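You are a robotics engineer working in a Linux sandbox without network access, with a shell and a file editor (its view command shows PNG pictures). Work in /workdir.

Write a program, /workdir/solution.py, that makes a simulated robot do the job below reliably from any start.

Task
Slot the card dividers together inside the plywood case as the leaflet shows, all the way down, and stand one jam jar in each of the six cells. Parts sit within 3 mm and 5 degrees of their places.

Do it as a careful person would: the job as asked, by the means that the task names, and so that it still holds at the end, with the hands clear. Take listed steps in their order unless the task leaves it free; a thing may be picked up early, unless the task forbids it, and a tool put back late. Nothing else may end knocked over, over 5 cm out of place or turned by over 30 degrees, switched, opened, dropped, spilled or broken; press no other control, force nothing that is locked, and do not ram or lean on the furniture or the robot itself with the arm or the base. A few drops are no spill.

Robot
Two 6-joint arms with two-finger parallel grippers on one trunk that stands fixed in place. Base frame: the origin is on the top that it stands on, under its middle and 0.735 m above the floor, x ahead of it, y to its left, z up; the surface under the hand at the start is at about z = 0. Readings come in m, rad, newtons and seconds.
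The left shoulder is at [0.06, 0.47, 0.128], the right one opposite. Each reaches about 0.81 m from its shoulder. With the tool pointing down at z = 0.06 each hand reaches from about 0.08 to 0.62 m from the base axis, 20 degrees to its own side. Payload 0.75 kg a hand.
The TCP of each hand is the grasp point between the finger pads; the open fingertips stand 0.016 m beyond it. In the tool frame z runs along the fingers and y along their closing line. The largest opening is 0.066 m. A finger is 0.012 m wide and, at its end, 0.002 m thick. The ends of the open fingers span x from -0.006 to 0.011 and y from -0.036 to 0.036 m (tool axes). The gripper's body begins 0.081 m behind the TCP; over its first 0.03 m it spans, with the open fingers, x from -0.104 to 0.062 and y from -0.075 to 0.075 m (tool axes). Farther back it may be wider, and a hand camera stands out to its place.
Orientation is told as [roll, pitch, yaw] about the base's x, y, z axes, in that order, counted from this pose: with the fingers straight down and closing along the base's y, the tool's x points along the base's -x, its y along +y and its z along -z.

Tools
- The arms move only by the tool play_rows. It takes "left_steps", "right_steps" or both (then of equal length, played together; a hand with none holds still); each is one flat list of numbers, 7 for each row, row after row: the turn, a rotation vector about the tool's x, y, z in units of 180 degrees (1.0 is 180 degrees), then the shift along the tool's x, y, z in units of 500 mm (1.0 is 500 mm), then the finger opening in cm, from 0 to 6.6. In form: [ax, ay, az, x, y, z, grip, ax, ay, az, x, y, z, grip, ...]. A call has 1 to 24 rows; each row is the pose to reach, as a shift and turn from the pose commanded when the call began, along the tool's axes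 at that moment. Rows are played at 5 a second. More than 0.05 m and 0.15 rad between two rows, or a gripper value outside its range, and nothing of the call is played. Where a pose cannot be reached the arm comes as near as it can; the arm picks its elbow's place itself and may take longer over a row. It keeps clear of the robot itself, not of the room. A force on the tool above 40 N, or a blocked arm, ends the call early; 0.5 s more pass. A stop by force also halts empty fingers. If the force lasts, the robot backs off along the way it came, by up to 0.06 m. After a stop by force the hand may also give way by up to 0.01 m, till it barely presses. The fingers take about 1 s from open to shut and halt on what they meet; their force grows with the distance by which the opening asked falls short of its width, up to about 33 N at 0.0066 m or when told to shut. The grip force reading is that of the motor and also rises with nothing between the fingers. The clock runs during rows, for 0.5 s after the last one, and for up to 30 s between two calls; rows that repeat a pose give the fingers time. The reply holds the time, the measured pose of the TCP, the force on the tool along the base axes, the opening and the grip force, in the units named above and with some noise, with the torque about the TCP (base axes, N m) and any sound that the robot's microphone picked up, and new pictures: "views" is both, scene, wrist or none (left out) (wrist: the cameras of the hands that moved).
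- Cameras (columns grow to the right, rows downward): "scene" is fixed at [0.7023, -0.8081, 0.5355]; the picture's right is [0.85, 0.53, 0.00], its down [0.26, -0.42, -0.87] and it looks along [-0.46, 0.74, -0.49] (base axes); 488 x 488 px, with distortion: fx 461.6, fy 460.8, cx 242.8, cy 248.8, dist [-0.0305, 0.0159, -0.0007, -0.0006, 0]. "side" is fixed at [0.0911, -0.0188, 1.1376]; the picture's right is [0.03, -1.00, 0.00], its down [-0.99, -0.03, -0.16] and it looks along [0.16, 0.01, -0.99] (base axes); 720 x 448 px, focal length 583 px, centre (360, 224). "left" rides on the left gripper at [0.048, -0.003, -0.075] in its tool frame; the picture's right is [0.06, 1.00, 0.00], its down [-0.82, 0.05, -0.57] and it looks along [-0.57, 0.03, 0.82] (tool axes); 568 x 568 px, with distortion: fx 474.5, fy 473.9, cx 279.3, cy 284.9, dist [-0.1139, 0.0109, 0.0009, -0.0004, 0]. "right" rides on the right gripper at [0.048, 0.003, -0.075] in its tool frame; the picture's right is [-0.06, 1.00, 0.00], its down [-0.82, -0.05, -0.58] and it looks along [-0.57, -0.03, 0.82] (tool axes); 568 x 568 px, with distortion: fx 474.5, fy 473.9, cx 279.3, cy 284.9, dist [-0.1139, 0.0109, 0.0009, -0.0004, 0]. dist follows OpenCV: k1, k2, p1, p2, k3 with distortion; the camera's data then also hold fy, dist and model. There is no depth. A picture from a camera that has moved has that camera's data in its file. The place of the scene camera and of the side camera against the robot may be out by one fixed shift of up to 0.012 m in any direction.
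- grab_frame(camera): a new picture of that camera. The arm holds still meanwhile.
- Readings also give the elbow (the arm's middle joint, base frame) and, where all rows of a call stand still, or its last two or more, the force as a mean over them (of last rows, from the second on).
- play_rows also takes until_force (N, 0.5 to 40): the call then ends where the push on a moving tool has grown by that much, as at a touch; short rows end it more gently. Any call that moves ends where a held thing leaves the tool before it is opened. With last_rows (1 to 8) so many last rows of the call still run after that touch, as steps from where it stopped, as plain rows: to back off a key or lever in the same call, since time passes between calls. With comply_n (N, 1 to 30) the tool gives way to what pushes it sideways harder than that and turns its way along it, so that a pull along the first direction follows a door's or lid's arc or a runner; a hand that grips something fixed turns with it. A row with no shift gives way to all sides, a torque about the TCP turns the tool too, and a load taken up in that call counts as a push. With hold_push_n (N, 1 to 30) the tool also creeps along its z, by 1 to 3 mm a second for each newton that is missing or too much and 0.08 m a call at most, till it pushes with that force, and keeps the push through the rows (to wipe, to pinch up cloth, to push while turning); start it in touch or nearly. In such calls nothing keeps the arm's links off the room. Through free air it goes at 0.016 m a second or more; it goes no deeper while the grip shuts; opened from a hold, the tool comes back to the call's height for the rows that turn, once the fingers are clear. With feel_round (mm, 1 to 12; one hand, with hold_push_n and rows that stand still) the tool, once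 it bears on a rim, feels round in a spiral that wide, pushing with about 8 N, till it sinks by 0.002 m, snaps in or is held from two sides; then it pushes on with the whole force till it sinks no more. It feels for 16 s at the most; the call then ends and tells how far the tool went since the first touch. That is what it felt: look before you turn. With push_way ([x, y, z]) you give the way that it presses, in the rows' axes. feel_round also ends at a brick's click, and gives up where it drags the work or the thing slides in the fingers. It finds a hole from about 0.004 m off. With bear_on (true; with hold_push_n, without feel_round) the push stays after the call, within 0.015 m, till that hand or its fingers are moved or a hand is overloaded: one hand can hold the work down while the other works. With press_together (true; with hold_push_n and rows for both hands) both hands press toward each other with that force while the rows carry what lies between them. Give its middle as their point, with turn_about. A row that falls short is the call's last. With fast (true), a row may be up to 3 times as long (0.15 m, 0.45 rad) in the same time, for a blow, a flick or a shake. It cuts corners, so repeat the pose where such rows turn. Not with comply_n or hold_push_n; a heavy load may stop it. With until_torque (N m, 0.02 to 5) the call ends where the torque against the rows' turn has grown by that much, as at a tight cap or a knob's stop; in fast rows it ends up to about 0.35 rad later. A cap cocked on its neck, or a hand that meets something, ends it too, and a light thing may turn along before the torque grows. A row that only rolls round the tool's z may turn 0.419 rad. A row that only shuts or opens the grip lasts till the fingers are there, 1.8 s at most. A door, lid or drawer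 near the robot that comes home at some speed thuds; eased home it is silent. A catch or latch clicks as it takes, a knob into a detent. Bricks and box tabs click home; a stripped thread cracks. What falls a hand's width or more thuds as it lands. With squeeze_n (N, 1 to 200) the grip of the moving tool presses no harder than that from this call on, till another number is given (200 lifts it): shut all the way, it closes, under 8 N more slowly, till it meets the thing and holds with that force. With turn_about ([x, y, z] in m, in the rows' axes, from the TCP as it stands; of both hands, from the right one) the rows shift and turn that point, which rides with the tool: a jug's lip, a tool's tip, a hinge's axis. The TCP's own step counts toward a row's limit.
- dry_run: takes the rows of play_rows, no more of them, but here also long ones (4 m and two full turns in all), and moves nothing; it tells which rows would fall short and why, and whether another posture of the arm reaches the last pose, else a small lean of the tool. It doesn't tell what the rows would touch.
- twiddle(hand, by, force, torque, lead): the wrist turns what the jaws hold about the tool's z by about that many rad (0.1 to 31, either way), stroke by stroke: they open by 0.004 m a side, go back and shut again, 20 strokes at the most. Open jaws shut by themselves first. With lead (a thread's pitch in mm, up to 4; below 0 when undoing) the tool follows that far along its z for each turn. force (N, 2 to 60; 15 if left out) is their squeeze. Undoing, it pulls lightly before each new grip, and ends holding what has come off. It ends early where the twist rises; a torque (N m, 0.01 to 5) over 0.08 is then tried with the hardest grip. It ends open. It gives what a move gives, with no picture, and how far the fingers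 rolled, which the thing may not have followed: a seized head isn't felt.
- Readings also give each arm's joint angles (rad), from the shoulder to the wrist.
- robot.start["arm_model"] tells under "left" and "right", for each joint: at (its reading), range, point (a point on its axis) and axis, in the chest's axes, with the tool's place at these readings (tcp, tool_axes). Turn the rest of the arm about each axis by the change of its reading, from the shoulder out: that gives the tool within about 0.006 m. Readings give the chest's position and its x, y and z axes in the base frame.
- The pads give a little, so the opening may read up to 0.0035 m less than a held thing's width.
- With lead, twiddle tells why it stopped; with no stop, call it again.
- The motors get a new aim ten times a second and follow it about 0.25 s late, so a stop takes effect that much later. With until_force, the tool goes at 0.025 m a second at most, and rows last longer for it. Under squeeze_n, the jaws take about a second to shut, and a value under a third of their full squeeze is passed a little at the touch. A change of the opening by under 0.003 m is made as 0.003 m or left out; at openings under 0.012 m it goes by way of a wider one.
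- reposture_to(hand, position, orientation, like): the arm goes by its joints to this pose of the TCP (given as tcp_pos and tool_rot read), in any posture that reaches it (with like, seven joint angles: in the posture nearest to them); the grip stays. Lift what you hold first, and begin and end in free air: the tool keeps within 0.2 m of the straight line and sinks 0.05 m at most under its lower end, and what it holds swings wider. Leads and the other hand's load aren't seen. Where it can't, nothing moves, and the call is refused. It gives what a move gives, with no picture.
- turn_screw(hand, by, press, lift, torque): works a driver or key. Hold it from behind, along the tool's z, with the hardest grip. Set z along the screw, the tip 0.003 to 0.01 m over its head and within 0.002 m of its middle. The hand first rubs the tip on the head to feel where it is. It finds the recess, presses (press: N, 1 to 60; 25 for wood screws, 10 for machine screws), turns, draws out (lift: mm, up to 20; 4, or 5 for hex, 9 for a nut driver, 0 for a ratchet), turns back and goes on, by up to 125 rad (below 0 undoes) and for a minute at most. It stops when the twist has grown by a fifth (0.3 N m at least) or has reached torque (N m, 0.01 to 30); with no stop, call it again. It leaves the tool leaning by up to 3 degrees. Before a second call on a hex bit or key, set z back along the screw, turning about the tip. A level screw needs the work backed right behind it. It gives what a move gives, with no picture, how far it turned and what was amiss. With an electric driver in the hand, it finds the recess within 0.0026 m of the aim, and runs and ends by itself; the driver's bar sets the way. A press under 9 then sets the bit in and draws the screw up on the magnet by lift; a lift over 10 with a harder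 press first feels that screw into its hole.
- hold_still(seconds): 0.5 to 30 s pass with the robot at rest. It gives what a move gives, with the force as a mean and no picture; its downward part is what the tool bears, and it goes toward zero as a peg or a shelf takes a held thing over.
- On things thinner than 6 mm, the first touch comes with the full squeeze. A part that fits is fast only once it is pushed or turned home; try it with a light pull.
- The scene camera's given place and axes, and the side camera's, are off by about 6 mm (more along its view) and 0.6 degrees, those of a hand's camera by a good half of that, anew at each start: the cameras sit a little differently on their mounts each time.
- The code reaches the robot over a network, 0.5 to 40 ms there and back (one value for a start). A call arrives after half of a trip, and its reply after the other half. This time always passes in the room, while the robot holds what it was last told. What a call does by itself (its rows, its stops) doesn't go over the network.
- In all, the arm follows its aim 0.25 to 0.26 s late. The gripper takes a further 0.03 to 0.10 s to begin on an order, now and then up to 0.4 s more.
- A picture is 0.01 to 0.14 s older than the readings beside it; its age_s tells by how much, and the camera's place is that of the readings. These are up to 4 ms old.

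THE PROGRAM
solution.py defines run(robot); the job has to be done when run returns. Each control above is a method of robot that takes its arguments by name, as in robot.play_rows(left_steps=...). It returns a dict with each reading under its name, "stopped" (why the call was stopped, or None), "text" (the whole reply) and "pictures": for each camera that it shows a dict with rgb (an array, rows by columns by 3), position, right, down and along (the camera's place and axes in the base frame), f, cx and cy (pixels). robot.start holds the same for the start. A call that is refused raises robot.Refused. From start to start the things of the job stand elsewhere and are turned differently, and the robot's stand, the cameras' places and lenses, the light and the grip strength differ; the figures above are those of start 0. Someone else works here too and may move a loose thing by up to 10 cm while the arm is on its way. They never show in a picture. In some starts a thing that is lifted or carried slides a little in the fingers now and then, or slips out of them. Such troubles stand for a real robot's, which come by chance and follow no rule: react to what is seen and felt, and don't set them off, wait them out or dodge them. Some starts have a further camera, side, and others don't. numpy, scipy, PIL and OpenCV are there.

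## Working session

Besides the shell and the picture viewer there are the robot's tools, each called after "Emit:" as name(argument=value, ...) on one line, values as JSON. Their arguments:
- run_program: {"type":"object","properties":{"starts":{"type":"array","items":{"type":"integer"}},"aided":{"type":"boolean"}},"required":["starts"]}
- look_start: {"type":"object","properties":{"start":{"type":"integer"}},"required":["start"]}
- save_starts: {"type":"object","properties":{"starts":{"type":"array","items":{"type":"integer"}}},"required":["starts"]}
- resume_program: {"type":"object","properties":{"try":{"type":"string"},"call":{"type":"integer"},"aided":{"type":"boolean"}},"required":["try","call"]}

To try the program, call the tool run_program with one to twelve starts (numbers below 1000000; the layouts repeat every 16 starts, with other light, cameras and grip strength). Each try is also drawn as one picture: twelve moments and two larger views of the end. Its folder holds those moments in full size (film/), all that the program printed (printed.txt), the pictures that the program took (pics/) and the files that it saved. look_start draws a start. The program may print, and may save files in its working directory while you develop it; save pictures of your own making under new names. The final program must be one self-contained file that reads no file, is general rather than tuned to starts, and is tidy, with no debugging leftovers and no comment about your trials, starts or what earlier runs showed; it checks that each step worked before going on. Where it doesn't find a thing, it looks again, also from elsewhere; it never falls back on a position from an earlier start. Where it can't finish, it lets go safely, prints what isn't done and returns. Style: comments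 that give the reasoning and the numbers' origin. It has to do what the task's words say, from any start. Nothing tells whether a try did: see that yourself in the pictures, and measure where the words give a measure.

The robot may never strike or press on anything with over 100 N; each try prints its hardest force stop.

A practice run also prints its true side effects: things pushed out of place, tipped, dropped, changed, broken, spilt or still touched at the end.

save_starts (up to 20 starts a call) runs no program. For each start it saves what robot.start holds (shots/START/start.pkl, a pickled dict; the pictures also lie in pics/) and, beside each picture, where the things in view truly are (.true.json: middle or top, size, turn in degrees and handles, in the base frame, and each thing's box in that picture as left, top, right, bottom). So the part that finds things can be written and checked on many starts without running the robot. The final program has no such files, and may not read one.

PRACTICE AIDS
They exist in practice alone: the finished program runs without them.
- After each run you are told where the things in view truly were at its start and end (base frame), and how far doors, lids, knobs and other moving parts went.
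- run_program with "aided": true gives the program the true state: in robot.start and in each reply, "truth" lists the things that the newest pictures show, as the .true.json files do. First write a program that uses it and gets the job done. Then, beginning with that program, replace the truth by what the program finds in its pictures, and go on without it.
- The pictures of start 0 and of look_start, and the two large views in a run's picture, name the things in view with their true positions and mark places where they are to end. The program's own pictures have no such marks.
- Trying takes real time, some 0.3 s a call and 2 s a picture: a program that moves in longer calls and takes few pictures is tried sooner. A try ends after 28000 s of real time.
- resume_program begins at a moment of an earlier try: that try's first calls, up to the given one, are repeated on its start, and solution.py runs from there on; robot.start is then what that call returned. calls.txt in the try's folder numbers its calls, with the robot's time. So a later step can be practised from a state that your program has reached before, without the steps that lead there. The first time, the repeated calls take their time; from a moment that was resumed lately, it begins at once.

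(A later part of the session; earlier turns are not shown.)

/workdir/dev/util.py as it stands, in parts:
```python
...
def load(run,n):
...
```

```bash
cd /workdir; cat src/p4_arm.py src/p5_room.py
```

```text
# ---------------------------------------------------------------- the arms

# From robot.start["arm_model"]. The joints here: waist, shoulder, elbow, forearm roll, wrist, roll.
ELBOW, ULNA, HAND = np.array([0.06, 0.0, 0.3]), 0.3, 0.1997
JOINT_LOW = np.array([-2.4, -1.81, 0.2, -1.6, 0.3, -3.05])    # elbow and wrist stay on one branch
JOINT_HIGH = np.array([2.4, 1.22, 3.1, 1.6, 2.199, 3.05])
STRETCH = 0.598    # of the 0.606 from shoulder to wrist; nearer to straight, the elbow races

# Friction holds a joint short of its command. LAG is command minus reading at rest, the mean
# of both ways of moving (the shoulder sags); BAND is half the difference between these.
LAG = np.array([0.0, -0.007, -0.002, 0.0, -0.001, 0.0])
BAND = np.array([0.0032, 0.012, 0.0055, 0.0035, 0.0035, 0.003])
NEAR = np.array([0.0011, 0.0025, 0.0018, 0.0025, 0.0025, 0.003])    # each about 0.5 mm at the fingers


def eased(count):
    """Fractions of a way, with a soft start and end so that the arm doesn't ring."""
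    steps = np.r_[0.3, 0.7, np.ones(count - 1), 0.6, 0.25] if count > 1 else np.ones(1)
    return np.cumsum(steps) / steps.sum()


class Arm:
    """One arm. Poses are true ones: the readings with the estimated joint offsets added."""

    # State: six joint offsets (the fingers lie 2 to 6 degrees off), the camera's seat (a few mm,
    # more along its view, and 0.3 degrees), and a rest that changes with posture and load.
    DOUBT = np.r_[0.025, 0.012, 0.012, 0.05, 0.04, 0.04, 0.003, 0.003, 0.007, 0.005, 0.005, 0.005]
    REST = sigmas(0.0004, 0.0015)

    def __init__(self, robot, belief, side):
        self.robot, self.belief, self.side = robot, belief, side
        start = robot.start
        self.shoulder = np.array(start["arm_model"][side]["point"][1]) + start["chest position"]
        self.state, self.other, self.read, self.load = np.zeros(18), None, None, None
        belief.reset(self, np.r_[self.DOUBT, self.REST])
        self.take(start)
        picture = start["pictures"][side]
        axes = Rotation.from_matrix(np.c_[picture["right"], picture["down"], picture["along"]]).as_matrix()
        self.seat = inv(self.read) @ pose(axes, picture["position"])
        self.grip = min(self.width, OPEN)
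        self.lose_track()

    # -- kinematics

    def frames(self, q):
        """The frames after each joint, and the tool's."""
        T, frames = pose(p=self.shoulder), []
        for axis, angle, link in zip((Z, Y, Y, Z, Y, Z), q, (0 * Z, 0 * Z, ELBOW, 0 * Z, ULNA * Z, 0 * Z)):
            T = T @ pose(turn(angle * axis), link)
            frames.append(T)
        return frames + [T @ pose(p=HAND * Z)]

    def solve(self, T):
        """Joints for a pose of the tool, and by how much the wrist is out of reach (if above 0)."""
        wrist = T[:3, 3] - HAND * T[:3, 2] - self.shoulder
        out, waist = np.hypot(*wrist[:2]), np.arctan2(wrist[1], wrist[0])
        excess = norm(wrist) - STRETCH
        if excess > 0:
            out = np.sqrt(max(STRETCH ** 2 - wrist[2] ** 2, 0))
        a, b, d = norm(ELBOW), ULNA, np.clip(np.hypot(out, wrist[2]), 0.1, STRETCH)
        upper = np.arctan2(out, wrist[2]) - np.arccos((a * a + d * d - b * b) / (2 * a * d))
        fore = upper + np.pi - np.arccos((a * a + b * b - d * d) / (2 * a * b))
        shoulder = upper - np.arctan2(ELBOW[0], ELBOW[2])
        M = turn(-fore * Y) @ turn(-waist * Z) @ T[:3, :3]
        return np.array([waist, shoulder, fore - shoulder, np.arctan2(M[1, 2], M[0, 2]),
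                         np.arccos(np.clip(M[2, 2], -1, 1)), np.arctan2(M[2, 1], -M[2, 0])]), excess

    def joints_for(self, T):
        """The readings at which the tool is truly at T, or as near to it as they get."""
        q = self.solve(T @ inv(step(self.state[12:])))[0] - self.state[:6]
        return np.clip(q, JOINT_LOW + 0.03, JOINT_HIGH - 0.03)

    def spare(self, T):
        """How far inside the reach a pose lies; below 0 it is out, or a joint is at its end."""
        q, excess = self.solve(T)
        q = q - self.state[:6]
        ends = min((q - JOINT_LOW).min(), (JOINT_HIGH - q).min()) - 0.04
        axis = np.hypot(*(T[:3, 3] - HAND * T[:3, 2] - self.shoulder)[:2]) - 0.1    # the waist's axis
        return min(-excess, 0.2 * ends, axis)

    def parts(self, q=None, opening=None):
        """Its shapes with their poses, from the fingers to the shoulder."""
        frames = self.frames((self.joints if q is None else q) + self.state[:6])
        half = (self.width if opening is None else opening) / 2
        return ([(finger, frames[-1] @ pose(p=side * half * Y)) for finger, side in zip(FINGERS, (-1, 1))]
                + [(PALM, frames[-1]), (FOREARM, frames[3]), (UPPER_ARM, frames[1])])

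    # -- its part in the belief

    def pose(self, q=None):
        return self.frames((self.joints if q is None else q) + self.state[:6])[-1] @ step(self.state[12:])

    def camera(self, q=None):
        return self.pose(q) @ self.seat @ step(self.state[6:12])

    def effects(self, q=None, camera=False):
        frames = self.frames((self.joints if q is None else q) + self.state[:6])
        axes = [T[:3, k] for T, k in zip(frames, (2, 1, 1, 2, 1, 2))]
        joints = np.array([np.r_[np.cross(T[:3, 3], axis), axis] for T, axis in zip(frames, axes)]).T
        return self.belief.effects(self, np.c_[joints, camera * adjoint(self.camera(q)), adjoint(frames[-1])])

    def nudge(self, change):
        self.state += change

    def take(self, reply):
        """Takes in a reply's readings."""
        R = Rotation.from_euler("xyz", reply[self.side + "_tool_rot"]).as_matrix() @ FINGERS_DOWN
        read = pose(R, reply[self.side + "_tcp_pos"])
        if self.read is not None:    # the rest is forgotten over 0.15 m or 0.7 rad
            moved = unstep(inv(self.read) @ read)
            kept = np.exp(-norm(moved[:3]) / 0.15 - norm(moved[3:]) / 0.7)
            block = self.belief.blocks[self]
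            self.belief.fade(slice(block.stop - 6, block.stop), kept, self.REST * np.sqrt(1 - kept ** 2))
            self.state[12:] *= kept
        # The pose is told more finely than the joints, so they are refined to fit it.
        q = np.array(reply[self.side + "_joint angles"])[[0, 1, 3, 4, 5, 6]]
        q = q * ((-1, 1, 1, -1, 1, -1) if self.side == "left" else 1)
        fine, excess = self.solve(read)
        self.joints = fine if excess < 0 and np.abs(fine - q).max() < 0.02 else q
        self.read, self.width = read, reply[self.side + "_grip_width"]
        self.squeeze = reply[self.side + "_grasp_force"]

    # -- moving

    def lose_track(self):
        """Rows count from the commanded pose, which no reading tells: guess it for now."""
        self.command, self.lag, self.adrift = self.joints + LAG, LAG.copy(), True

    def regain_track(self):
        """In free air, reposture_to sets the commanded pose outright."""
        self.command = np.clip(self.joints + LAG, JOINT_LOW + 0.03, JOINT_HIGH - 0.03)
        T = self.frames(self.command)[-1]
        angles = Rotation.from_matrix(T[:3, :3] @ FINGERS_DOWN).as_euler("xyz")
        self.take(self.robot.reposture_to(hand=self.side, position=T[:3, 3].tolist(), orientation=angles.tolist()))
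        self.lag, self.adrift = LAG.copy(), False

    def play(self, commands):
        """Plays joint commands as rows."""
        rows, last = [], self.command
        for q in commands:    # a row may be 0.05 m and 0.15 rad long
            gap = unstep(inv(self.frames(last)[-1]) @ self.frames(q)[-1])
            rows += list(np.linspace(last, q, int(max(norm(gap[:3]) / 0.044, norm(gap[3:]) / 0.135)) + 2)[1:])
            last = q
        while rows:
            back = inv(self.frames(self.command)[-1])
            # A rotation vector is ambiguous at half a turn, so a call turns by less.
            batch = list(itertools.takewhile(lambda q: np.abs(q - self.command).sum() < 3, rows[:24]))
            rows, flat = rows[len(batch):], []
            for q in batch:
                move = unstep(back @ self.frames(q)[-1])
                flat += [*(move[3:] / np.pi), *(move[:3] / 0.5), min(100 * self.grip, 6.6)]
            reply = self.robot.play_rows(**{self.side + "_steps": [float(v) for v in flat]})
            self.take(reply)
            self.other.take(reply)
            self.command = batch[-1]
            if reply["stopped"] or norm(self.frames(self.command)[-1][:3, 3] - self.read[:3, 3]) > 0.05:
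                self.lose_track()
                raise Trouble(f"the {self.side} arm stopped: {reply['stopped'] or 'short of its aim'}")

    def follow(self, path):
        """Follows a list of readings. Each joint is led by its friction's band in the way that it moves."""
        before, commands = self.joints.copy(), []
        lead, way = before.copy(), np.zeros(6)
        for q in path:
            moves = np.abs(q - lead) > NEAR
            way, lead = np.where(moves, np.sign(q - lead), way), np.where(moves, q, lead)
            commands.append(np.clip(np.where(way == 0, before, q) + self.lag + way * BAND,
                                    JOINT_LOW + 0.01, JOINT_HIGH - 0.01))
        self.play(commands + commands[-1:])
        # A joint that moved rests at its band's edge; one that stuck lies somewhere inside.
        lag = self.command - self.joints
        moved = (way != 0) & (np.abs(self.joints - before) > 0.001)
        inside = np.clip(self.lag, lag - BAND, lag + BAND) + 0.0015 * way
        self.lag = np.where(moved, self.lag + 0.7 * (lag - way * BAND - self.lag), inside)
        self.lag = np.clip(self.lag, LAG - 0.03, LAG + 0.03)    # so that it never winds up against a thing

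    def line(self, goal, stride=0.01):
        """Straight to a pose near by."""
        start = self.pose()
        shift, angle = goal[:3, 3] - start[:3, 3], unstep(inv(start) @ goal)[3:]
        count = int(max(norm(shift) / stride, norm(angle) / 0.06)) + 1
        self.follow([self.joints_for(pose(start[:3, :3] @ turn(s * angle), start[:3, 3] + s * shift))
                     for s in eased(count)])

    def miss(self, goal, points):
        """The farthest that some points of the tool lie from their aim; height counts for less."""
        return norm((carry(self.pose(), points) - carry(goal, points)) * (1, 1, 0.4), axis=1).max()

    def settle(self, goal, points, within=0.0009):
        """Nudges the joints till the points are that near their aim."""
        for _ in range(7):
            if self.miss(goal, points) > within:
                self.line(goal)

    def set_grip(self, width):
        self.grip = width
        self.play([self.command] * 3)


# ---------------------------------------------------------------- keeping clear

SAFE = 0.03    # clearance in free moves: the arm trails its rows and cuts their corners


def gap(moving, fixed, most=SAFE):
    """The least distance between two lists of (shape, pose), or from the first to the table."""
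    points = np.concatenate([carry(T, shape.skin) for shape, T in moving])
    low, high = points.min(0), points.max(0)
    most = min(most, low[2])
    for shape, T in fixed:
        middle = carry(T, (shape.low + shape.high) / 2)
        if norm(middle - np.clip(middle, low, high)) < norm(shape.high - shape.low) / 2 + max(most, 0):
            most = min(most, shape.gap(carry(inv(T), points), max(most, 0)))
    return most


class Room:
    """The arms and the things, and the ways between them."""

    def __init__(self, robot):
        self.robot, self.belief, self.things = robot, Belief(), []
        self.left, self.right = self.arms = [Arm(robot, self.belief, side) for side in ("left", "right")]
        self.left.other, self.right.other = self.right, self.left
        self.fixtures = [(MAST, np.eye(4))] + [(PEDESTAL, upright(*arm.shoulder[:2])) for arm in self.arms]
        self.keep_out = []
        self.rng = np.random.default_rng(0)

    def standing(self):
        """Shapes and poses of all that is in no hand."""
        return self.fixtures + [(t.shape, t.pose()) for t in self.things if t.known() and t.holder not in self.arms]

    def body(self, arm, q=None, opening=None):
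        """The arm with what it holds."""
        held = [(arm.load.shape, arm.pose(q) @ arm.load.local)] if arm.load else []
        return held + arm.parts(q, opening)

    def obstacles(self, arm):
        return self.standing() + self.keep_out + self.body(arm.other)

    def clearance(self, arm, q, obstacles):
        return gap(self.body(arm, q)[:-1], obstacles)    # the upper arm stays over its pedestal

    def route(self, arm, goal):
        """Readings on a clear way to a pose: straight in the joints, else higher up or roundabout."""
        obstacles, ends = self.obstacles(arm), (arm.joints, arm.joints_for(goal))
        tips = [arm.pose(q)[:3, 3] for q in ends]
        gaps = [self.clearance(arm, q, obstacles) for q in ends]

        def clear(q):    # the ends may be tight, but the way has to open out from them
            tip = arm.pose(q)[:3, 3]
            need = min([SAFE] + [g + 0.25 * norm(tip - t) for g, t in zip(gaps, tips)])
            return self.clearance(arm, q, obstacles) > need - 0.004

        for attempt in range(40):
            lift = (0, 0.03, 0.07, 0.13)[attempt % 4]
            vias = [arm.joints_for(raised(arm.pose(q), lift)) for q in ends] if lift else list(ends)
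            if attempt > 3:    # drawn in toward the shoulder on the way
                inward = self.rng.uniform(0, 1) * np.array([0, -0.8, 0.6, 0, 0, 0]) + self.rng.normal(0, 0.15, 6)
                vias.insert(1, np.clip((vias[0] + vias[1]) / 2 + inward, JOINT_LOW + 0.05, JOINT_HIGH - 0.05))
            knots = np.array([ends[0], *vias, ends[1]])
            # A row turns the waist, shoulder and elbow by 0.07 at most, and the wrist by 0.12.
            marks = np.r_[0, np.cumsum(np.abs(np.diff(knots, axis=0) / np.repeat((0.07, 0.12), 3)).max(1) + 1e-6)]
            at = eased(int(marks[-1]) + 2) * marks[-1]
            path = np.array([np.interp(at, marks, column) for column in knots.T]).T
            if all(clear(path[i]) for i in self.rng.permutation(len(path))):
                return path
        return None

    def go(self, arm, goal):
        """Moves through free air. The other arm makes way if it has to and holds nothing."""
        if arm.adrift:
            arm.regain_track()
        crowded = gap(self.body(arm, arm.joints_for(goal)), self.body(arm.other)) < 0.02
        path = None if crowded and not arm.other.load else self.route(arm, goal)
        if path is None and not arm.other.load:
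            self.park(arm.other)
            path = self.route(arm, goal)
        if path is None:
            raise Trouble(f"the {arm.side} arm finds no clear way")
        arm.follow(path)

    def park(self, arm):
        """High up in front of its own shoulder, out of the other arm's way."""
        if arm.adrift:
            arm.regain_track()
        path = self.route(arm, pose(tool_axes(0, 0.1), arm.shoulder + (0.27, 0, 0.15)))
        if path is None:
            raise Trouble(f"the {arm.side} arm finds no way to stand aside")
        arm.follow(path)
```

```bash
cd /workdir; cat src/p6_eyes.py src/p7_plan.py src/p8_job.py
```

```text
# ---------------------------------------------------------------- looking

SIGHT = np.array([-0.47, 0.0, 0.883])    # in the tool's axes: the middle of what the open fingers leave free
GOOD, FAIR = 0.8, 0.6                    # share of marks on an edge: right fits have 0.8 to 0.95


class Fit:
    """A thing's pose in a camera's axes, as one picture shows it."""

    def __init__(self, seen, marks):
        self.seen, self.marks = seen, marks
        self.count = marks.agreeing(seen).sum()
        self.quality = self.count / (len(marks) + 3)


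class Eyes:
    """Takes pictures and keeps the things' poses up to date."""

    def __init__(self, room):
        self.room, self.robot, self.belief, self.last = room, room.robot, room.belief, {}
        for arm in room.arms:
            self.view(arm, self.robot.start["pictures"][arm.side])

    def shoot(self, *arms):
        # A picture is up to 0.14 s older than the readings, so the arms first come to rest.
        reply = self.robot.hold_still(seconds=0.6)
        for arm in self.room.arms:
            arm.take(reply)
        return [self.view(arm, self.robot.grab_frame(camera=arm.side)["pictures"][arm.side]) for arm in arms]

    def view(self, arm, picture):
        view = self.last[arm] = View(picture, arm)
        # The fingers are 0.09 m from the camera, so its seat's doubt moves them by many pixels.
        seat = np.sqrt(np.diag(self.belief.covariance)[self.belief.blocks[arm]][6:8].max())
        back = inv(arm.camera())
        view.blank_out([(shape, back @ T) for shape, T in arm.parts()[:2]], 6 + seat * view.f[0] / 0.09)
        view.own = view.free
        view.blank_out([(shape, back @ T) for shape, T in arm.other.parts()], 6)
        return view

    def family(self, thing):
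        return [(thing.shape, np.eye(4))] + [(t.shape, t.local) for t in self.room.things if t.holder is thing]

    def parts(self, thing):
        """A rack is told by its dividers as much as by itself."""
        return self.family(thing)[:None if "rack" in thing.name else 1]

    def fit(self, view, thing, at=None):
        """Fits the thing to the picture, from where it is believed to be or else from a pose."""
        camera, parts, family = view.arm.camera(), self.parts(thing), self.family(thing)
        others = [(t.shape, t.pose()) for t in self.room.things
                  if t.known() and t is not thing and t.holder is not thing]
        at = thing.pose() if at is None else at

        def marks_at(seen):
            # On the table a thing stays upright: there it is the camera that is taken to be off.
            eye = at @ inv(seen) if thing.holder is None else camera
            return Marks(view, parts, seen, eye, others + [(shape, eye @ seen @ T) for shape, T in family])

        found = align(marks_at, inv(camera) @ at, self.belief.spread(view.arm, thing))
        return found and Fit(*found)

    def track(self, view, thing):
        """True if the thing is where it should be, False if it isn't, None if it is out of sight."""
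        fit = self.fit(view, thing)
        if fit is None or len(fit.marks) < thing.marks_needed:
            return None
        if fit.quality < FAIR or self.belief.surprise(view.arm, thing, fit) > 25:    # chi-square, 6 freedoms
            return False
        self.belief.fuse(view.arm, thing, fit.marks)
        return True

    def search(self, view, thing, middle, radius):
        """Looks for an upright thing within radius of middle, and takes it up if it is there."""
        yaws = np.arange(0, 2 * np.pi, 0.07)[:1 if thing.round else None]
        before, fits = (thing.holder, thing.local), []
        thing.put(None, None, np.zeros(6))
        others = self.room.standing()
        for x, y, yaw in candidates(view, view.arm.camera(), self.parts(thing), middle, radius, yaws, 8, 0.004):
            thing.put(None, upright(x, y, yaw), on_table(0.008, 0.06))
            taken = gap([(thing.shape, raised(thing.local, 0.01))], others) < -0.006
            # One corner alone would fit a box turned by a quarter as well.
            shown = view.shows(view.pixels(carry(inv(view.arm.camera()) @ thing.local, thing.shape.skin))).mean()
            fit = None if taken or shown < 0.75 else self.fit(view, thing)
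            if fit and len(fit.marks) > 1.5 * thing.marks_needed:
                fits.append((fit.quality, thing.local, fit))
        quality, local, fit = max(fits, key=lambda f: f[0], default=(0, None, None))
        if quality < 0.72:
            thing.put(*before, on_table(0.008, 0.06))
            return False
        thing.put(None, local, on_table(0.05, 0.2))
        self.belief.fuse(view.arm, thing, fit.marks)
        return True

    def gaze(self, arm, aim, distance, yaw, lean, roll=0.0):
        R = tool_axes(yaw, lean, roll)
        return pose(R, aim - R @ (distance * SIGHT + arm.seat[:3, 3]))

    def worth(self, arm, q, things):
        """How much a picture from these readings would tell about the things, in nats."""
        view, camera, total = self.last[arm], arm.camera(q), 0
        view.free = view.own
        scene = self.room.standing() + self.room.body(arm.other)
        for thing in things:
            seen = inv(camera) @ thing.pose()
            marks = Marks(view, self.parts(thing), seen, camera, scene)
            if len(marks) < 1.5 * thing.marks_needed:
                total -= 10
                continue
            slopes = view.slopes(carry(seen, marks.points), marks.normals) / marks.noise(seen)[:, None]
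            total += np.linalg.slogdet(np.eye(6) + self.belief.spread(arm, thing, q) @ slopes.T @ slopes / 10)[1] / 2
        return total

    def take_stand(self, arm, things, clear_of=(), anew=False, toll=0.5):
        """Moves the arm to the most telling of some random viewpoints; toll is the price of a radian's way."""
        room, rng = self.room, self.room.rng
        obstacles = room.obstacles(arm) + list(clear_of)
        aim = carry(things[0].pose(), things[0].shape.high * (0, 0, 0.6))
        stay = not anew and room.clearance(arm, arm.joints, obstacles) >= SAFE - 0.005
        stands = [arm.joints] if stay else []
        for _ in range(3000):
            T = self.gaze(arm, aim + rng.normal(0, 0.012, 3), rng.uniform(0.22, 0.42), rng.uniform(-np.pi, np.pi),
                          rng.uniform(-0.4, 0.65), rng.uniform(-0.35, 0.35))
            if T[2, 3] > 0.16 and arm.spare(T) > 0.01:
                q = arm.joints_for(T)
                if (not anew or np.abs(q - arm.joints).max() > 0.35) and room.clearance(arm, q, obstacles) >= SAFE:
                    stands.append(q)
            if len(stands) == 20:
                break
        stands.sort(key=lambda q: toll * np.abs(q - arm.joints).max() - self.worth(arm, q, things))
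        for q in stands[:4]:
            if q is arm.joints:
                return
            if arm.other.load is None or room.route(arm, arm.pose(q)) is not None:
                return room.go(arm, arm.pose(q))
        raise Trouble(f"the {arm.side} hand finds no view of the {things[0].name}")


# ---------------------------------------------------------------- choosing how to hold a thing

CARRY = RIM + 0.02    # a carried thing's underside; nothing of the job stands higher than the rim


def grips(thing):
    """(cost, the tool's pose in the thing's axes), cheapest first. Leaning the hand in the plane
    between the fingers adds up to 0.13 m of reach; a deep grip near the middle holds best."""
    if thing.round:    # by the lid, so that the fingertips stay above the dividers
        spots = [(0, (0, 0, JAR_H - 0.006), 0.01)]
    else:
        xs = [x for x in np.arange(-5, 6) * PITCH / 4
              if np.isfinite(thing.shape.hit(np.array([x + np.sign(x) * 0.012, 1, CARD_H - 0.004]), -Y[None])[0])
              and np.isfinite(thing.shape.hit(np.array([x, 1, CARD_H - 0.004]), -Y[None])[0])]
        spots = [(12 * abs(x) + 40 * (0.024 - deep), (x, 0, CARD_H), deep) for x in xs for deep in (0.016, 0.024)]
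    ways = [(cost + abs(lean) + 3 * lean ** 2, pose(tool_axes(0, lean), at) @ pose(p=(deep - TIP) * Z))
            for cost, at, deep in spots for lean in np.arange(-5, 6) * 0.14]
    return sorted(ways, key=lambda way: way[0])


def openings(thing):
    """For taking and for letting go. Below 12 mm the gripper would go by way of a wider opening."""
    return (OPEN, 2 * LID_R + 0.008) if thing.round else (0.024, 0.0125)


class Planner:
    def __init__(self, room):
        self.room = room

    def fingers_fit(self, arm, thing, spot, grip, opening):
        """Clearance of the hand while it holds the thing at a spot. It widens upward, so this
        holds for the way straight up from there too."""
        parts = arm.parts(arm.joints_for(spot @ grip), opening)
        own = thing.pose() if thing.holder not in self.room.arms else None
        others = [(shape, T) for shape, T in self.room.standing() if own is None or not np.allclose(T, own)]
        return min(gap(parts[:2], others, 0.012), gap(parts[2:4], others + [(thing.shape, spot)], 0.02) - 0.008)

    def access(self, arm, thing, spot, grip, opening, drop=0.0):
        """The cheapest (cost, spot turned to suit, height of letting go) for a grip, if any."""
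        best = (np.inf, None, None)
        for yaw in np.arange(0, 6.28, np.pi / 18 if thing.round else np.pi):
            turned = spot @ upright(0, 0, yaw)
            low = turned @ grip
            spare = min(arm.spare(low), arm.spare(raised(low, CARRY - spot[2, 3])))
            cost = 25 * max(0.025 - spare, 0) + 0.08 * abs(arm.solve(low)[0][5])
            for rise in np.arange(0, drop + 1e-4, 0.003):
                if spare < 0.002 or cost + 15 * rise > best[0]:
                    break
                free = self.fingers_fit(arm, thing, raised(turned, rise), grip, opening)
                if free > 0.002:
                    total = cost + 15 * rise + 120 * max(0.007 - free, 0)
                    best = min(best, (total, turned, rise), key=lambda way: way[0])
        return best

    def direct(self, thing, seat, drop):
        """The cheapest (cost, arm, grip, source) for one hand to do it all."""
        best = (np.inf, None, None, None)
        for (cost, grip), arm in itertools.product(grips(thing), self.room.arms):
            if cost < best[0]:
                put = self.access(arm, thing, seat, grip, openings(thing)[1], drop)[0]
                if cost + put < best[0]:
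                    take, source, _ = self.access(arm, thing, thing.pose(), grip, openings(thing)[0])
                    best = min(best, (cost + put + take, arm, grip, source), key=lambda way: way[0])
        return best


# ---------------------------------------------------------------- the job

class Job:
    def __init__(self, robot):
        room = self.room = Room(robot)
        self.eyes, self.planner, self.belief = Eyes(room), Planner(room), room.belief

        def add(name, shape, marks_needed):
            room.things.append(Thing(room.belief, name, shape, marks_needed))
            return room.things[-1]

        self.case = add("case", case_shape(), 50)
        self.racks = [add("narrow rack", rack_shape(0.055, 3), 40), add("wide rack", rack_shape(0.05, 4), 40)]
        self.longs = [add("long divider", card_shape(0.114, 4, BROWN, True), 15) for _ in range(3)]
        self.crosses = [add("cross divider", card_shape(0.082, 3, WHITE, False), 15) for _ in range(4)]
        self.jars = [add("jar", jar_shape(), 15) for _ in range(6)]
        for rack, cards in zip(self.racks, (self.longs, self.crosses)):
            for i, card in enumerate(cards):
                groove = upright(0, (i - (len(cards) - 1) / 2) * RACK_PITCH, z=RACK_FLOOR)
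                card.put(rack, groove, sigmas((0.001, 0.0004, 0.0002), (0.01, 0.002, 0.003)))

    # -- finding things

    def overviews(self):
        """Pictures from high up over all of the table in reach, then again from other sides."""
        spots = [(0.33, 0.03), (0.33, -0.03), (0.33, 0.38), (0.4, -0.27), (0.14, -0.2), (0.13, 0.17),
                 (0.5, 0.15), (0.52, -0.1), (0.42, -0.48), (0.42, 0.55)]
        for aside, (x, y) in itertools.product((0, 0.9, -0.9), spots):
            arm = self.room.left if y > 0 else self.room.right
            yaw = np.arctan2(y - arm.shoulder[1], x - arm.shoulder[0]) + aside
            for lean in np.arange(-0.2, 0.6, 0.1):
                goal = self.eyes.gaze(arm, np.array([x, y, 0.08]), 0.38, yaw, lean)
                if arm.spare(goal) > 0.01:
                    self.room.go(arm, goal)
                    yield self.eyes.shoot(arm)[0], (x, y)
                    break

    def find(self, things):
        for view, middle in self.overviews():
            for thing in things:
                if thing.local is None:
                    self.eyes.search(view, thing, middle, 0.22)
            if all(thing.local is not None for thing in things):
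                return

    def calibrate(self, arm):
        """Pictures of the case from all round tell the joints' offsets and the camera's seat."""
        good = 0
        for _ in range(16):
            self.eyes.take_stand(arm, [self.case], anew=True, toll=0.3)
            view = self.eyes.shoot(arm)[0]
            good += bool(self.eyes.track(view, self.case))
            if good == 8:
                return
        raise Trouble(f"the {arm.side} hand's camera can't make out the case")

    # -- taking and placing

    def take(self, arm, thing, grip, source):
        base = thing.holder or thing
        turned = inv(thing.pose()) @ source
        arm.grip = OPEN
        self.room.go(arm, raised(source, 0.07) @ grip)
        for rise in (0.04, 0.0):
            view = self.eyes.shoot(arm)[0]
            if not self.eyes.track(view, base):
                raise Trouble(f"the {base.name} isn't where it was")
            if not rise:
                arm.grip = openings(thing)[0]
            goal = raised(thing.pose() @ turned, rise) @ grip
            arm.line(goal)
        arm.settle(goal, block((0,), (0,), (TIP, -0.03)))
        arm.set_grip(0.0)
        local = inv(arm.pose()) @ thing.pose() @ turned
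        thing.put(arm, inv(grip), sigmas((0.002, 0.0007, 0.002), (0.015, 0.02, 0.008)))
        arm.load = thing
        print("took", unstep(grip @ local) * 1000, arm.width, arm.squeeze)
        arm.line(raised(goal, 0.025), 0.006)
        arm.line(raised(goal, CARRY - source[2, 3]), 0.015)

    def place(self, arm, seat, drop):
        thing, eyes = arm.load, self.eyes
        _, spot, rise = self.planner.access(arm, thing, self.case.pose() @ seat, inv(thing.local), openings(thing)[1], drop)
        seat = inv(self.case.pose()) @ spot
        points = lambda: carry(thing.local, block(*zip(thing.shape.low, thing.shape.high)))
        at = lambda height: raised(self.case.pose() @ seat, height) @ inv(thing.local)
        self.room.go(arm, at(CARRY - PLY))
        eyes.take_stand(arm.other, [thing, self.case], arm.parts(arm.joints_for(at(rise))))
        entry = CARD_H if thing.round else RIM - PLY
        for height in (entry + 0.008, entry + 0.004):
            view = eyes.shoot(arm.other)[0]
            eyes.track(view, self.case), eyes.track(view, thing)
            arm.line(at(height))
            arm.settle(at(height), points())
            print("hover miss", arm.miss(at(height), points()) * 1000)
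        for height in np.linspace(entry, rise, int((entry - rise) / 0.012) + 2)[1:]:
            arm.line(at(height), 0.005)
            print("down", round(height * 1000), unstep(inv(at(height) @ thing.local) @ thing.pose()) * 1000)
        view = eyes.shoot(arm.other)[0]
        eyes.track(view, self.case), eyes.track(view, thing)
        print("before release", unstep(inv(at(height) @ thing.local) @ thing.pose()) * 1000)
        arm.set_grip(openings(thing)[1])
        arm.load = None
        thing.put(self.case, seat, sigmas((0.001, 0.001, 0.003), (0.02, 0.02, 0.01)))
        arm.line(raised(arm.pose(), 0.06))
        view = eyes.shoot(arm.other)[0]
        eyes.track(view, self.case), eyes.track(view, thing)
        print("seated", unstep(inv(seat) @ thing.local) * 1000)

    def survey(self):
        self.find([self.case])
        for arm in self.room.arms:
            self.calibrate(arm)
        self.find(self.racks + self.jars)
```

```bash
cd /workdir; cat dev/dbg.py dev/e1.py dev/util.py dev/sv.py dev/calls.py dev/build.py; ls runs/006_start3 runs/006_start3/film
```

```text
# ======== development hooks
import pickle, time, traceback, os
np.set_printoptions(linewidth=200, suppress=True, precision=1)
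DBG = dict(n=0, shots=[], job=None, truth=None, calls=[], save=True, t0=time.time())
def snapshot(job):
    r = job.room; who = lambda h: None if h is None else h.side if isinstance(h, Arm) else r.things.index(h)
    return dict(cov=r.belief.covariance.astype(np.float64), blocks=[(who(o), b.start, b.stop) for o, b in r.belief.blocks.items()],
                arms={a.side: dict(state=a.state.copy(), joints=a.joints.copy(), read=a.read.copy(), width=a.width, seat=a.seat, load=who(a.load), grip=a.grip) for a in r.arms},
                things=[(who(t.holder), None if t.local is None else t.local.copy()) for t in r.things])
class Spy:
    def __init__(s, robot): s.r = robot; s.start = robot.start; s.Refused = robot.Refused
    def __getattr__(s, name):
        def call(**kw):
            d = getattr(s.r, name)(**kw); DBG['ncall'] = DBG.get('ncall', 0) + 1
            if d.get('truth') and d.get('pictures'): DBG['truth'] = d['truth']
            if 'time_s' in d: DBG['time'] = d['time_s']
            odd = [l for l in d.get('text', '').split('\n') if name != 'grab_frame' and not l.startswith(('time_s', 'left_', 'right_', 'chest', 'left joints', 'right joints'))]
            if odd: print('  ![%d %s]' % (DBG['ncall'], name), ' | '.join(odd)[:300])
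            DBG['calls'].append((name, kw, {k: v for k, v in d.items() if k not in ('pictures', 'truth', 'text')}))
            return d
        return call
_view = Eyes.view
def view_(self, arm, picture):
    v = _view(self, arm, picture)
    if DBG['job'] is not None:
        DBG['n'] += 1; v.n = DBG['n']
        if DBG['save']:
            pic = {k: x for k, x in picture.items() if k != 'rgb'}
            pickle.dump(dict(side=arm.side, pic=pic, png=cv2.imencode('.png', picture['rgb'])[1], snap=snapshot(DBG['job']), truth=DBG['truth'], call=DBG.get('ncall')), open('v%03d.pkl' % v.n, 'wb'))
    return v
Eyes.view = view_
_track = Eyes.track
def track_(self, view, thing, *a, **k):
    f = self.fit(view, thing); before = thing.local.copy(); rel = self.belief.relative(view.arm, thing)[0]
    s = f and self.belief.surprise(view.arm, thing, f)
    ok = _track(self, view, thing, *a, **k)
    print('  v%d %s track %s: %s' % (view.n, view.arm.side[0], thing.name, ok), f and 'n %d q %.2f s %.0f' % (len(f.marks), f.quality, s), f and unstep(inv(rel) @ f.seen) * 1000)
    return ok
Eyes.track = track_
_search = Eyes.search
def search_(self, view, thing, *a, **k):
    t = time.time(); ok = _search(self, view, thing, *a, **k)
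    if ok: print('  v%d %s found %s' % (view.n, view.arm.side[0], thing.name), thing.pose()[:3, 3] * 1000, '%.1f' % np.degrees(heading(thing.pose())), '%.1fs' % (time.time() - t))
    return ok
Eyes.search = search_
def start_job(robot):
    job = DBG['job'] = Job(Spy(robot)); pickle.dump({k: v for k, v in robot.start.items() if k != 'truth'}, open('start.pkl', 'wb')); return job
def end_job():
    pickle.dump(DBG['calls'], open('calls.pkl', 'wb')); print('robot time', DBG.get('time'), 'calls', DBG.get('ncall'), 'pictures', DBG['n'], 'real %.0f' % (time.time() - DBG['t0']))
def run(robot):
    job = start_job(robot)
    try:
        job.survey()
        for a in job.room.arms: print(a.side, np.degrees(a.state[:6]), a.state[6:9] * 1000, np.degrees(a.state[9:12]))
        print('case', job.case.pose()[:3, 3] * 1000, np.degrees(heading(job.case.pose())))
        for card, y in zip(job.longs, (0, 1, -1)):
            seat = upright(0, y * PITCH, z=PLY)
            cost, arm, grip, source = job.planner.direct(card, job.case.pose() @ seat, 0.033)
            print('plan', cost, arm and arm.side, grip is not None and unstep(inv(pose(FINGERS_DOWN)) @ grip) * 1000)
            if arm is None: continue
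            job.take(arm, card, grip, source)
            job.place(arm, seat, 0.033)
    except Exception:
        print(traceback.format_exc())
    end_job()
import sys,pickle,time,glob,json; sys.path.insert(0,'/workdir/dev')
from lib import *
np.set_printoptions(linewidth=200,suppress=True,precision=2)
class Fake:
    def __init__(s,start): s.start=start
def rundir(r):
    return sorted(glob.glob(f'/workdir/runs/{r}*'))[0]
_jobs={}
def load(run,n):
    d=rundir(run)
    if d not in _jobs: _jobs[d]=Job(Fake(pickle.load(open(d+'/start.pkl','rb'))))
    job=_jobs[d]; r=job.room; v=pickle.load(open(d+'/v%03d.pkl'%n,'rb')); s=v['snap']
    who=lambda h: None if h is None else getattr(r,h) if isinstance(h,str) else r.things[h]
    r.belief.covariance=s['cov'].copy(); r.belief.blocks={who(o):slice(a,b) for o,a,b in s['blocks']}
    for a in r.arms:
        for k,x in s['arms'][a.side].items(): setattr(a,k,who(x) if k=='load' else x)
    for t,(h,l) in zip(r.things,s['things']): t.holder,t.local=who(h),l
    view=job.eyes.view(who(v['side']),dict(v['pic'],rgb=cv2.imdecode(v['png'],1))); view.truth=v['truth']; view.n=n
    return job,view
def draw(view,fits=(),sc=1.5,label='',wire=(),mask=True):
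    im=view.rgb.copy()
    if mask: im[~view.free]=im[~view.free]//4*3+np.array([0,0,40],np.uint8)
    im=cv2.resize(im,None,fx=sc,fy=sc,interpolation=cv2.INTER_CUBIC)
    P=lambda u: tuple(np.rint(((u+.5)*sc-.5)*8).astype(int).tolist())
    for f in fits:
        if f is None: continue
        seen,m=f.seen,f.marks
        for u,o,g in zip(view.pixels(carry(seen,m.points)),m.found,m.agreeing(seen)):
            cv2.circle(im,P(u),int(6*sc),(0,255,0) if g else (255,255,0) if o else (255,0,0),-1,cv2.LINE_AA,3)
    back=inv(view.arm.camera())
    for shape,T in wire:
        p=carry(back@T,shape.skin); p=p[p[:,2]>.02]
        for u in view.pixels(p): cv2.circle(im,P(u),int(5*sc),(0,255,255),-1,cv2.LINE_AA,3)
    im=np.ascontiguousarray(np.rot90(im,2)); cv2.putText(im,label,(5,20),0,0.6,(255,0,255),2); return im
def sheet(ims,k,path='/workdir/dev/v.png'):
    ims=list(ims)
    while len(ims)%k: ims.append(ims[0]*0)
    cv2.imwrite(path,np.vstack([np.hstack(ims[i:i+k]) for i in range(0,len(ims),k)])[...,::-1])
from util import *
# usage: sv.py run n[:thing,thing] ... ; env SC, K, W (wire)
import os
ims=[]
for a in sys.argv[2:]:
    n,*names=a.split(':'); job,v=load(sys.argv[1],int(n)); r=job.room
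    ts=[]
    for nm in (names[0].split(',') if names else []):
        if nm=='held': ts+=[x.load for x in r.arms if x.load]
        elif nm.isdigit(): ts.append(r.things[int(nm)])
        elif nm=='all': ts+=[t for t in r.things if t.known()]
    fs=[job.eyes.fit(v,t) for t in ts]
    wire=(v.arm.other.parts()+v.arm.parts()[:2]) if os.environ.get('W') else ()
    ims.append(draw(v,fs,float(os.environ.get('SC',1.2)),'%s%s '%(v.arm.side[0],n)+' '.join('%.2f'%f.quality for f in fs if f),wire,not os.environ.get('W')))
sheet(ims,min(len(ims),int(os.environ.get('K',3))))
from util import *
d=rundir(sys.argv[1]); C=pickle.load(open(d+'/calls.pkl','rb')); a,b=int(sys.argv[2]),int(sys.argv[3])
for i,(n,kw,r) in enumerate(C,1):
    if a<=i<=b and n!='grab_frame':
        side='right' if 'right_steps' in kw or kw.get('hand')=='right' else 'left'
        if len(sys.argv)>4: side=sys.argv[4]
        st=kw.get(side+'_steps'); 
        print(i,n[:4],side[0],st and len(st)//7,st and np.array(st[-4:-1])*500,'t',r['time_s'],'p',np.array(r[side+'_tcp_pos'])*1000,np.array(r[side+'_tool_rot'])*1000,'F',r[side+'_force'],r[side+'_torque'],r[side+'_grip_width'],r[side+'_grasp_force'])
import sys,glob
parts=sorted(glob.glob('/workdir/src/p*.py'))
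s=''.join(open(p).read() for p in parts)
open('/workdir/dev/lib.py','w').write(s)
extra=''.join(open(p).read() for p in sys.argv[1:])
open('/workdir/solution.py','w').write((s+extra).rstrip()+'\n')
runs/006_start3:
calls.pkl
calls.txt
film
film.png
pics
printed.txt
solution.py
start.pkl
v001.pkl
v002.pkl
v003.pkl
v004.pkl
v005.pkl
v006.pkl
v007.pkl
v008.pkl
v009.pkl
v010.pkl
v011.pkl
v012.pkl
v013.pkl
v014.pkl
v015.pkl
v016.pkl
v017.pkl
v018.pkl
v019.pkl
v020.pkl
v021.pkl
v022.pkl
v023.pkl
v024.pkl
v025.pkl
v026.pkl
v027.pkl

runs/006_start3/film:
00_0s.png
01_20s.png
02_41s.png
03_57s.png
04_75s.png
05_86s.png
06_109s.png
07_125s.png
08_156s.png
09_177s.png
10_213s.png
11_232s.png
```

View /workdir/start0/pics/000_scene.png

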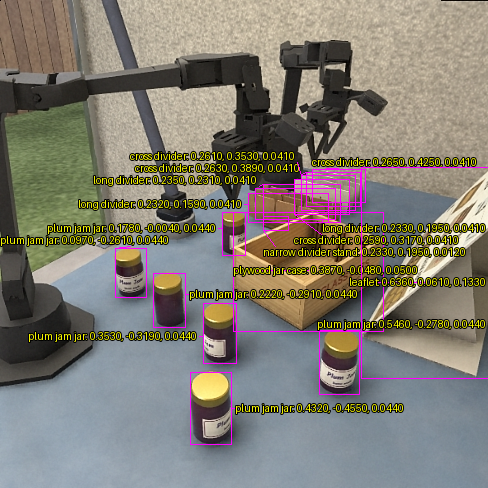

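View /workdir/start0/pics/000_side.png

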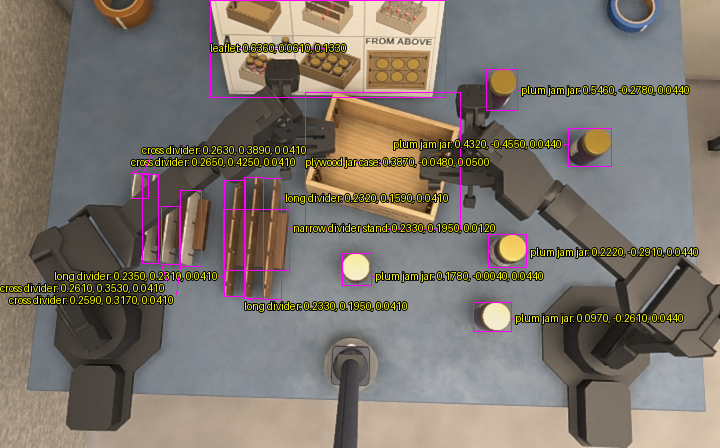

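```bash
cd /workdir; cat runs/006_start3/printed.txt | cut -c1-220 | head -120; cat runs/006_start3/calls.txt | tail -40 | cut -c1-200
```

```text
  v1 l found case [219.   89.1  -0. ] 10.7 1.1s
  v2 l track case: True n 313 q 0.94 s 5 [ 4.6  5.7 -3.3 14.6 -6.6  5.9]
  v3 l track case: True n 440 q 0.80 s 10 [-0.9  4.8  0.1 -3.1 -9.2  0.7]
  v4 l track case: True n 493 q 0.89 s 7 [ 1.3 -1.3  1.3 -3.1 -2.4  0.7]
  v5 l track case: True n 587 q 0.88 s 10 [ 0.8 -0.3  0.6  8.2 -2.9  2.1]
  v6 l track case: True n 383 q 0.94 s 11 [ 1.8 -1.5  2.2 -3.9 -2.5  1. ]
  v7 l track case: True n 502 q 0.82 s 4 [ 0.9 -0.  -0.1 -0.  -3.4  2.2]
  v8 l track case: True n 606 q 0.93 s 1 [-0.3  0.4 -0.   1.1 -1.   0.1]
  v9 l track case: True n 359 q 0.68 s 3 [ 0.1  0.3  0.3  0.6 -4.  -0.7]
  v10 r track case: True n 344 q 0.88 s 2 [ 12.4  -2.   -9.9  -8.5  27.9 -11.7]
  v11 r track case: True n 330 q 0.89 s 1 [-0.5 -1.4  1.4  1.1 -0.5  1. ]
  v12 r track case: True n 554 q 0.89 s 6 [ -1.5  -3.5   1.5 -11.3  -3.6  -2.3]
  v13 r track case: True n 382 q 0.82 s 2 [-0.5  0.2 -0.5 -1.4  0.1  1.8]
  v14 r track case: True n 439 q 0.91 s 1 [-0.1 -0.1  0.3  0.7 -0.  -1.8]
  v15 r track case: True n 375 q 0.91 s 1 [-0.1 -0.5 -0.1 -1.2  1.   0.9]
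  v16 r track case: True n 362 q 0.93 s 2 [-0.   0.7 -0.   2.5  0.2  0.4]
  v17 r track case: True n 436 q 0.93 s 1 [-0.2 -0.4  0.2 -1.9  0.6 -0.1]
  v20 l found wide rack [303.9 532.6   0.1] -174.1 1.0s
  v22 r found jar [167.5 -90.1  -0. ] 9.1 0.1s
  v22 r found jar [167.9 -89.5  -0. ] -0.0 0.1s
  v22 r found jar [167.9 -89.4  -0. ] 0.0 0.1s
  v22 r found jar [167.9 -89.3  -0. ] -0.3 0.1s
  v22 r found jar [167.9 -89.2  -0. ] -0.2 0.2s
  v22 r found jar [167.9 -89.2  -0. ] -0.1 0.2s
  v23 l found narrow rack [278.4 316.6   0.1] -25.7 1.1s
left [ 1.5 -0.2 -0.4 -2.2  2.2 -0.9] [ 0.1 -1.3 -6.4] [ 0.2 -0.  -0. ]
right [ 0.6  0.   0.1 -0.3 -1.4 -1.8] [-2.   2.3 -5.6] [0.  0.1 0.1]
case [231.   97.8  -0.1] 12.931942891425358
plan 0.6542749393605294 left [  0.   0. -58.   0.   0.   0.]
  v24 l track narrow rack: True n 531 q 0.84 s 7 [ 1.2 -0.2  1.2  0.5 -1.   1.1]
  v25 l track narrow rack: True n 540 q 0.86 s 3 [ 0.   0.4  0.2  0.2 -0.4  1. ]
took [ 1.8  0.2  1.3 -2.1 -5.9 -5.5] 0.0019 26.5
  v26 r track case: True n 282 q 0.82 s 0 [ 0.3 -0.   0.1  0.6 -0.1 -0.6]
  v26 r track long divider: False n 118 q 0.55 s 2 [ 2.6  0.1  1.4 -5.3 -0.9  0.9]
hover miss 0.7062022468306801
  v27 r track case: True n 271 q 0.81 s 0 [-0.  -0.   0.1  0.5  0.   0. ]
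  v27 r track long divider: False n 125 q 0.45 s 2 [ 2.3  0.1  1.3 -4.8  0.2  1.6]
hover miss 1.2551654177856344
down 79 [-2.5 -0.2  1.8  2.5  0.   0.3]
down 68 [-5.2 -0.8  1.6 -1.4  1.8 -5.4]
down 56 [ -5.2  -2.4  12.3 -22.6   4.2  -6.3]
  ![119 play_rows] stops so far: 1, the hardest at 43 N | stopped in row 9 (left hand): the force on the tool passed its limit at 43 N (the readings are from after the stop); the commanded pose is now the measured one
Traceback (most recent call last):
  File "solution.py", line 1266, in run
    job.place(arm, seat, 0.033)
    ~~~~~~~~~^^^^^^^^^^^^^^^^^^
  File "solution.py", line 1184, in place
    arm.line(at(height), 0.005)
    ~~~~~~~~^^^^^^^^^^^^^^^^^^^
  File "solution.py", line 774, in line
    self.follow([self.joints_for(pose(start[:3, :3] @ turn(s * angle), start[:3, 3] + s * shift))
    ~~~~~~~~~~~^^^^^^^^^^^^^^^^^^^^^^^^^^^^^^^^^^^^^^^^^^^^^^^^^^^^^^^^^^^^^^^^^^^^^^^^^^^^^^^^^^
  File "solution.py", line 761, in follow
    self.play(commands + commands[-1:])
    ~~~~~~~~~^^^^^^^^^^^^^^^^^^^^^^^^^^
  File "solution.py", line 750, in play
    raise Trouble(f"the {self.side} arm stopped: {reply['stopped'] or 'short of its aim'}")
<run_path>.Trouble: the left arm stopped: stopped in row 9 (left hand): the force on the tool passed its limit at 43 N (the readings are from after the stop); the commanded pose is now the measured one

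robot time 231.7 calls 119 pictures 27 real 211
80 164.5 s grab_frame
81 170.5 s play_rows
82 171.6 s hold_still
83 171.6 s grab_frame
84 176.8 s play_rows
85 177.9 s hold_still
86 177.9 s grab_frame
87 184.2 s play_rows
88 185.3 s hold_still
89 185.3 s grab_frame
90 189.9 s play_rows
91 191.0 s hold_still
92 191.0 s grab_frame
93 193.1 s play_rows
94 194.2 s hold_still
95 194.2 s grab_frame
96 196.7 s play_rows
97 198.2 s play_rows
98 200.6 s play_rows
99 203.1 s play_rows
100 207.1 s play_rows
101 210.7 s play_rows
102 212.6 s play_rows
103 213.7 s hold_still
104 213.7 s grab_frame
105 214.9 s play_rows
106 216.0 s hold_still
107 216.0 s grab_frame
108 217.2 s play_rows
109 218.1 s play_rows
110 219.1 s play_rows
111 220.0 s play_rows
112 221.0 s play_rows
113 221.9 s play_rows
114 222.8 s play_rows
115 223.8 s play_rows
116 225.7 s play_rows
117 227.6 s play_rows
118 229.6 s play_rows
119 231.7 s play_rows
```

```bash
cd /workdir; ls shots/0 shots/0/pics; python3 - <<'E'
import json,glob
for s in range(16):
    names={}
    for f in glob.glob(f'shots/{s}/pics/*.true.json'):
        t=json.load(open(f))
        items=t if isinstance(t,list) else t.get('things',t)
        for o in items:
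            names[(o['name'],tuple(round(v,3) for v in (o.get('middle') or o.get('top'))))]=o
    print(s,[ (k[0],k[1],names[k].get('size')) for k in names if not any(w in k[0] for w in ('divider','jar'))])
E
```

```text
shots/0:
pics
start.pkl

shots/0/pics:
000_left.json
000_left.png
000_left.true.json
000_right.json
000_right.png
000_right.true.json
000_scene.json
000_scene.png
000_scene.true.json
000_side.json
000_side.png
000_side.true.jsonTraceback (most recent call last):
  File "<stdin>", line 8, in <module>
TypeError: 'NoneType' object is not iterable
```

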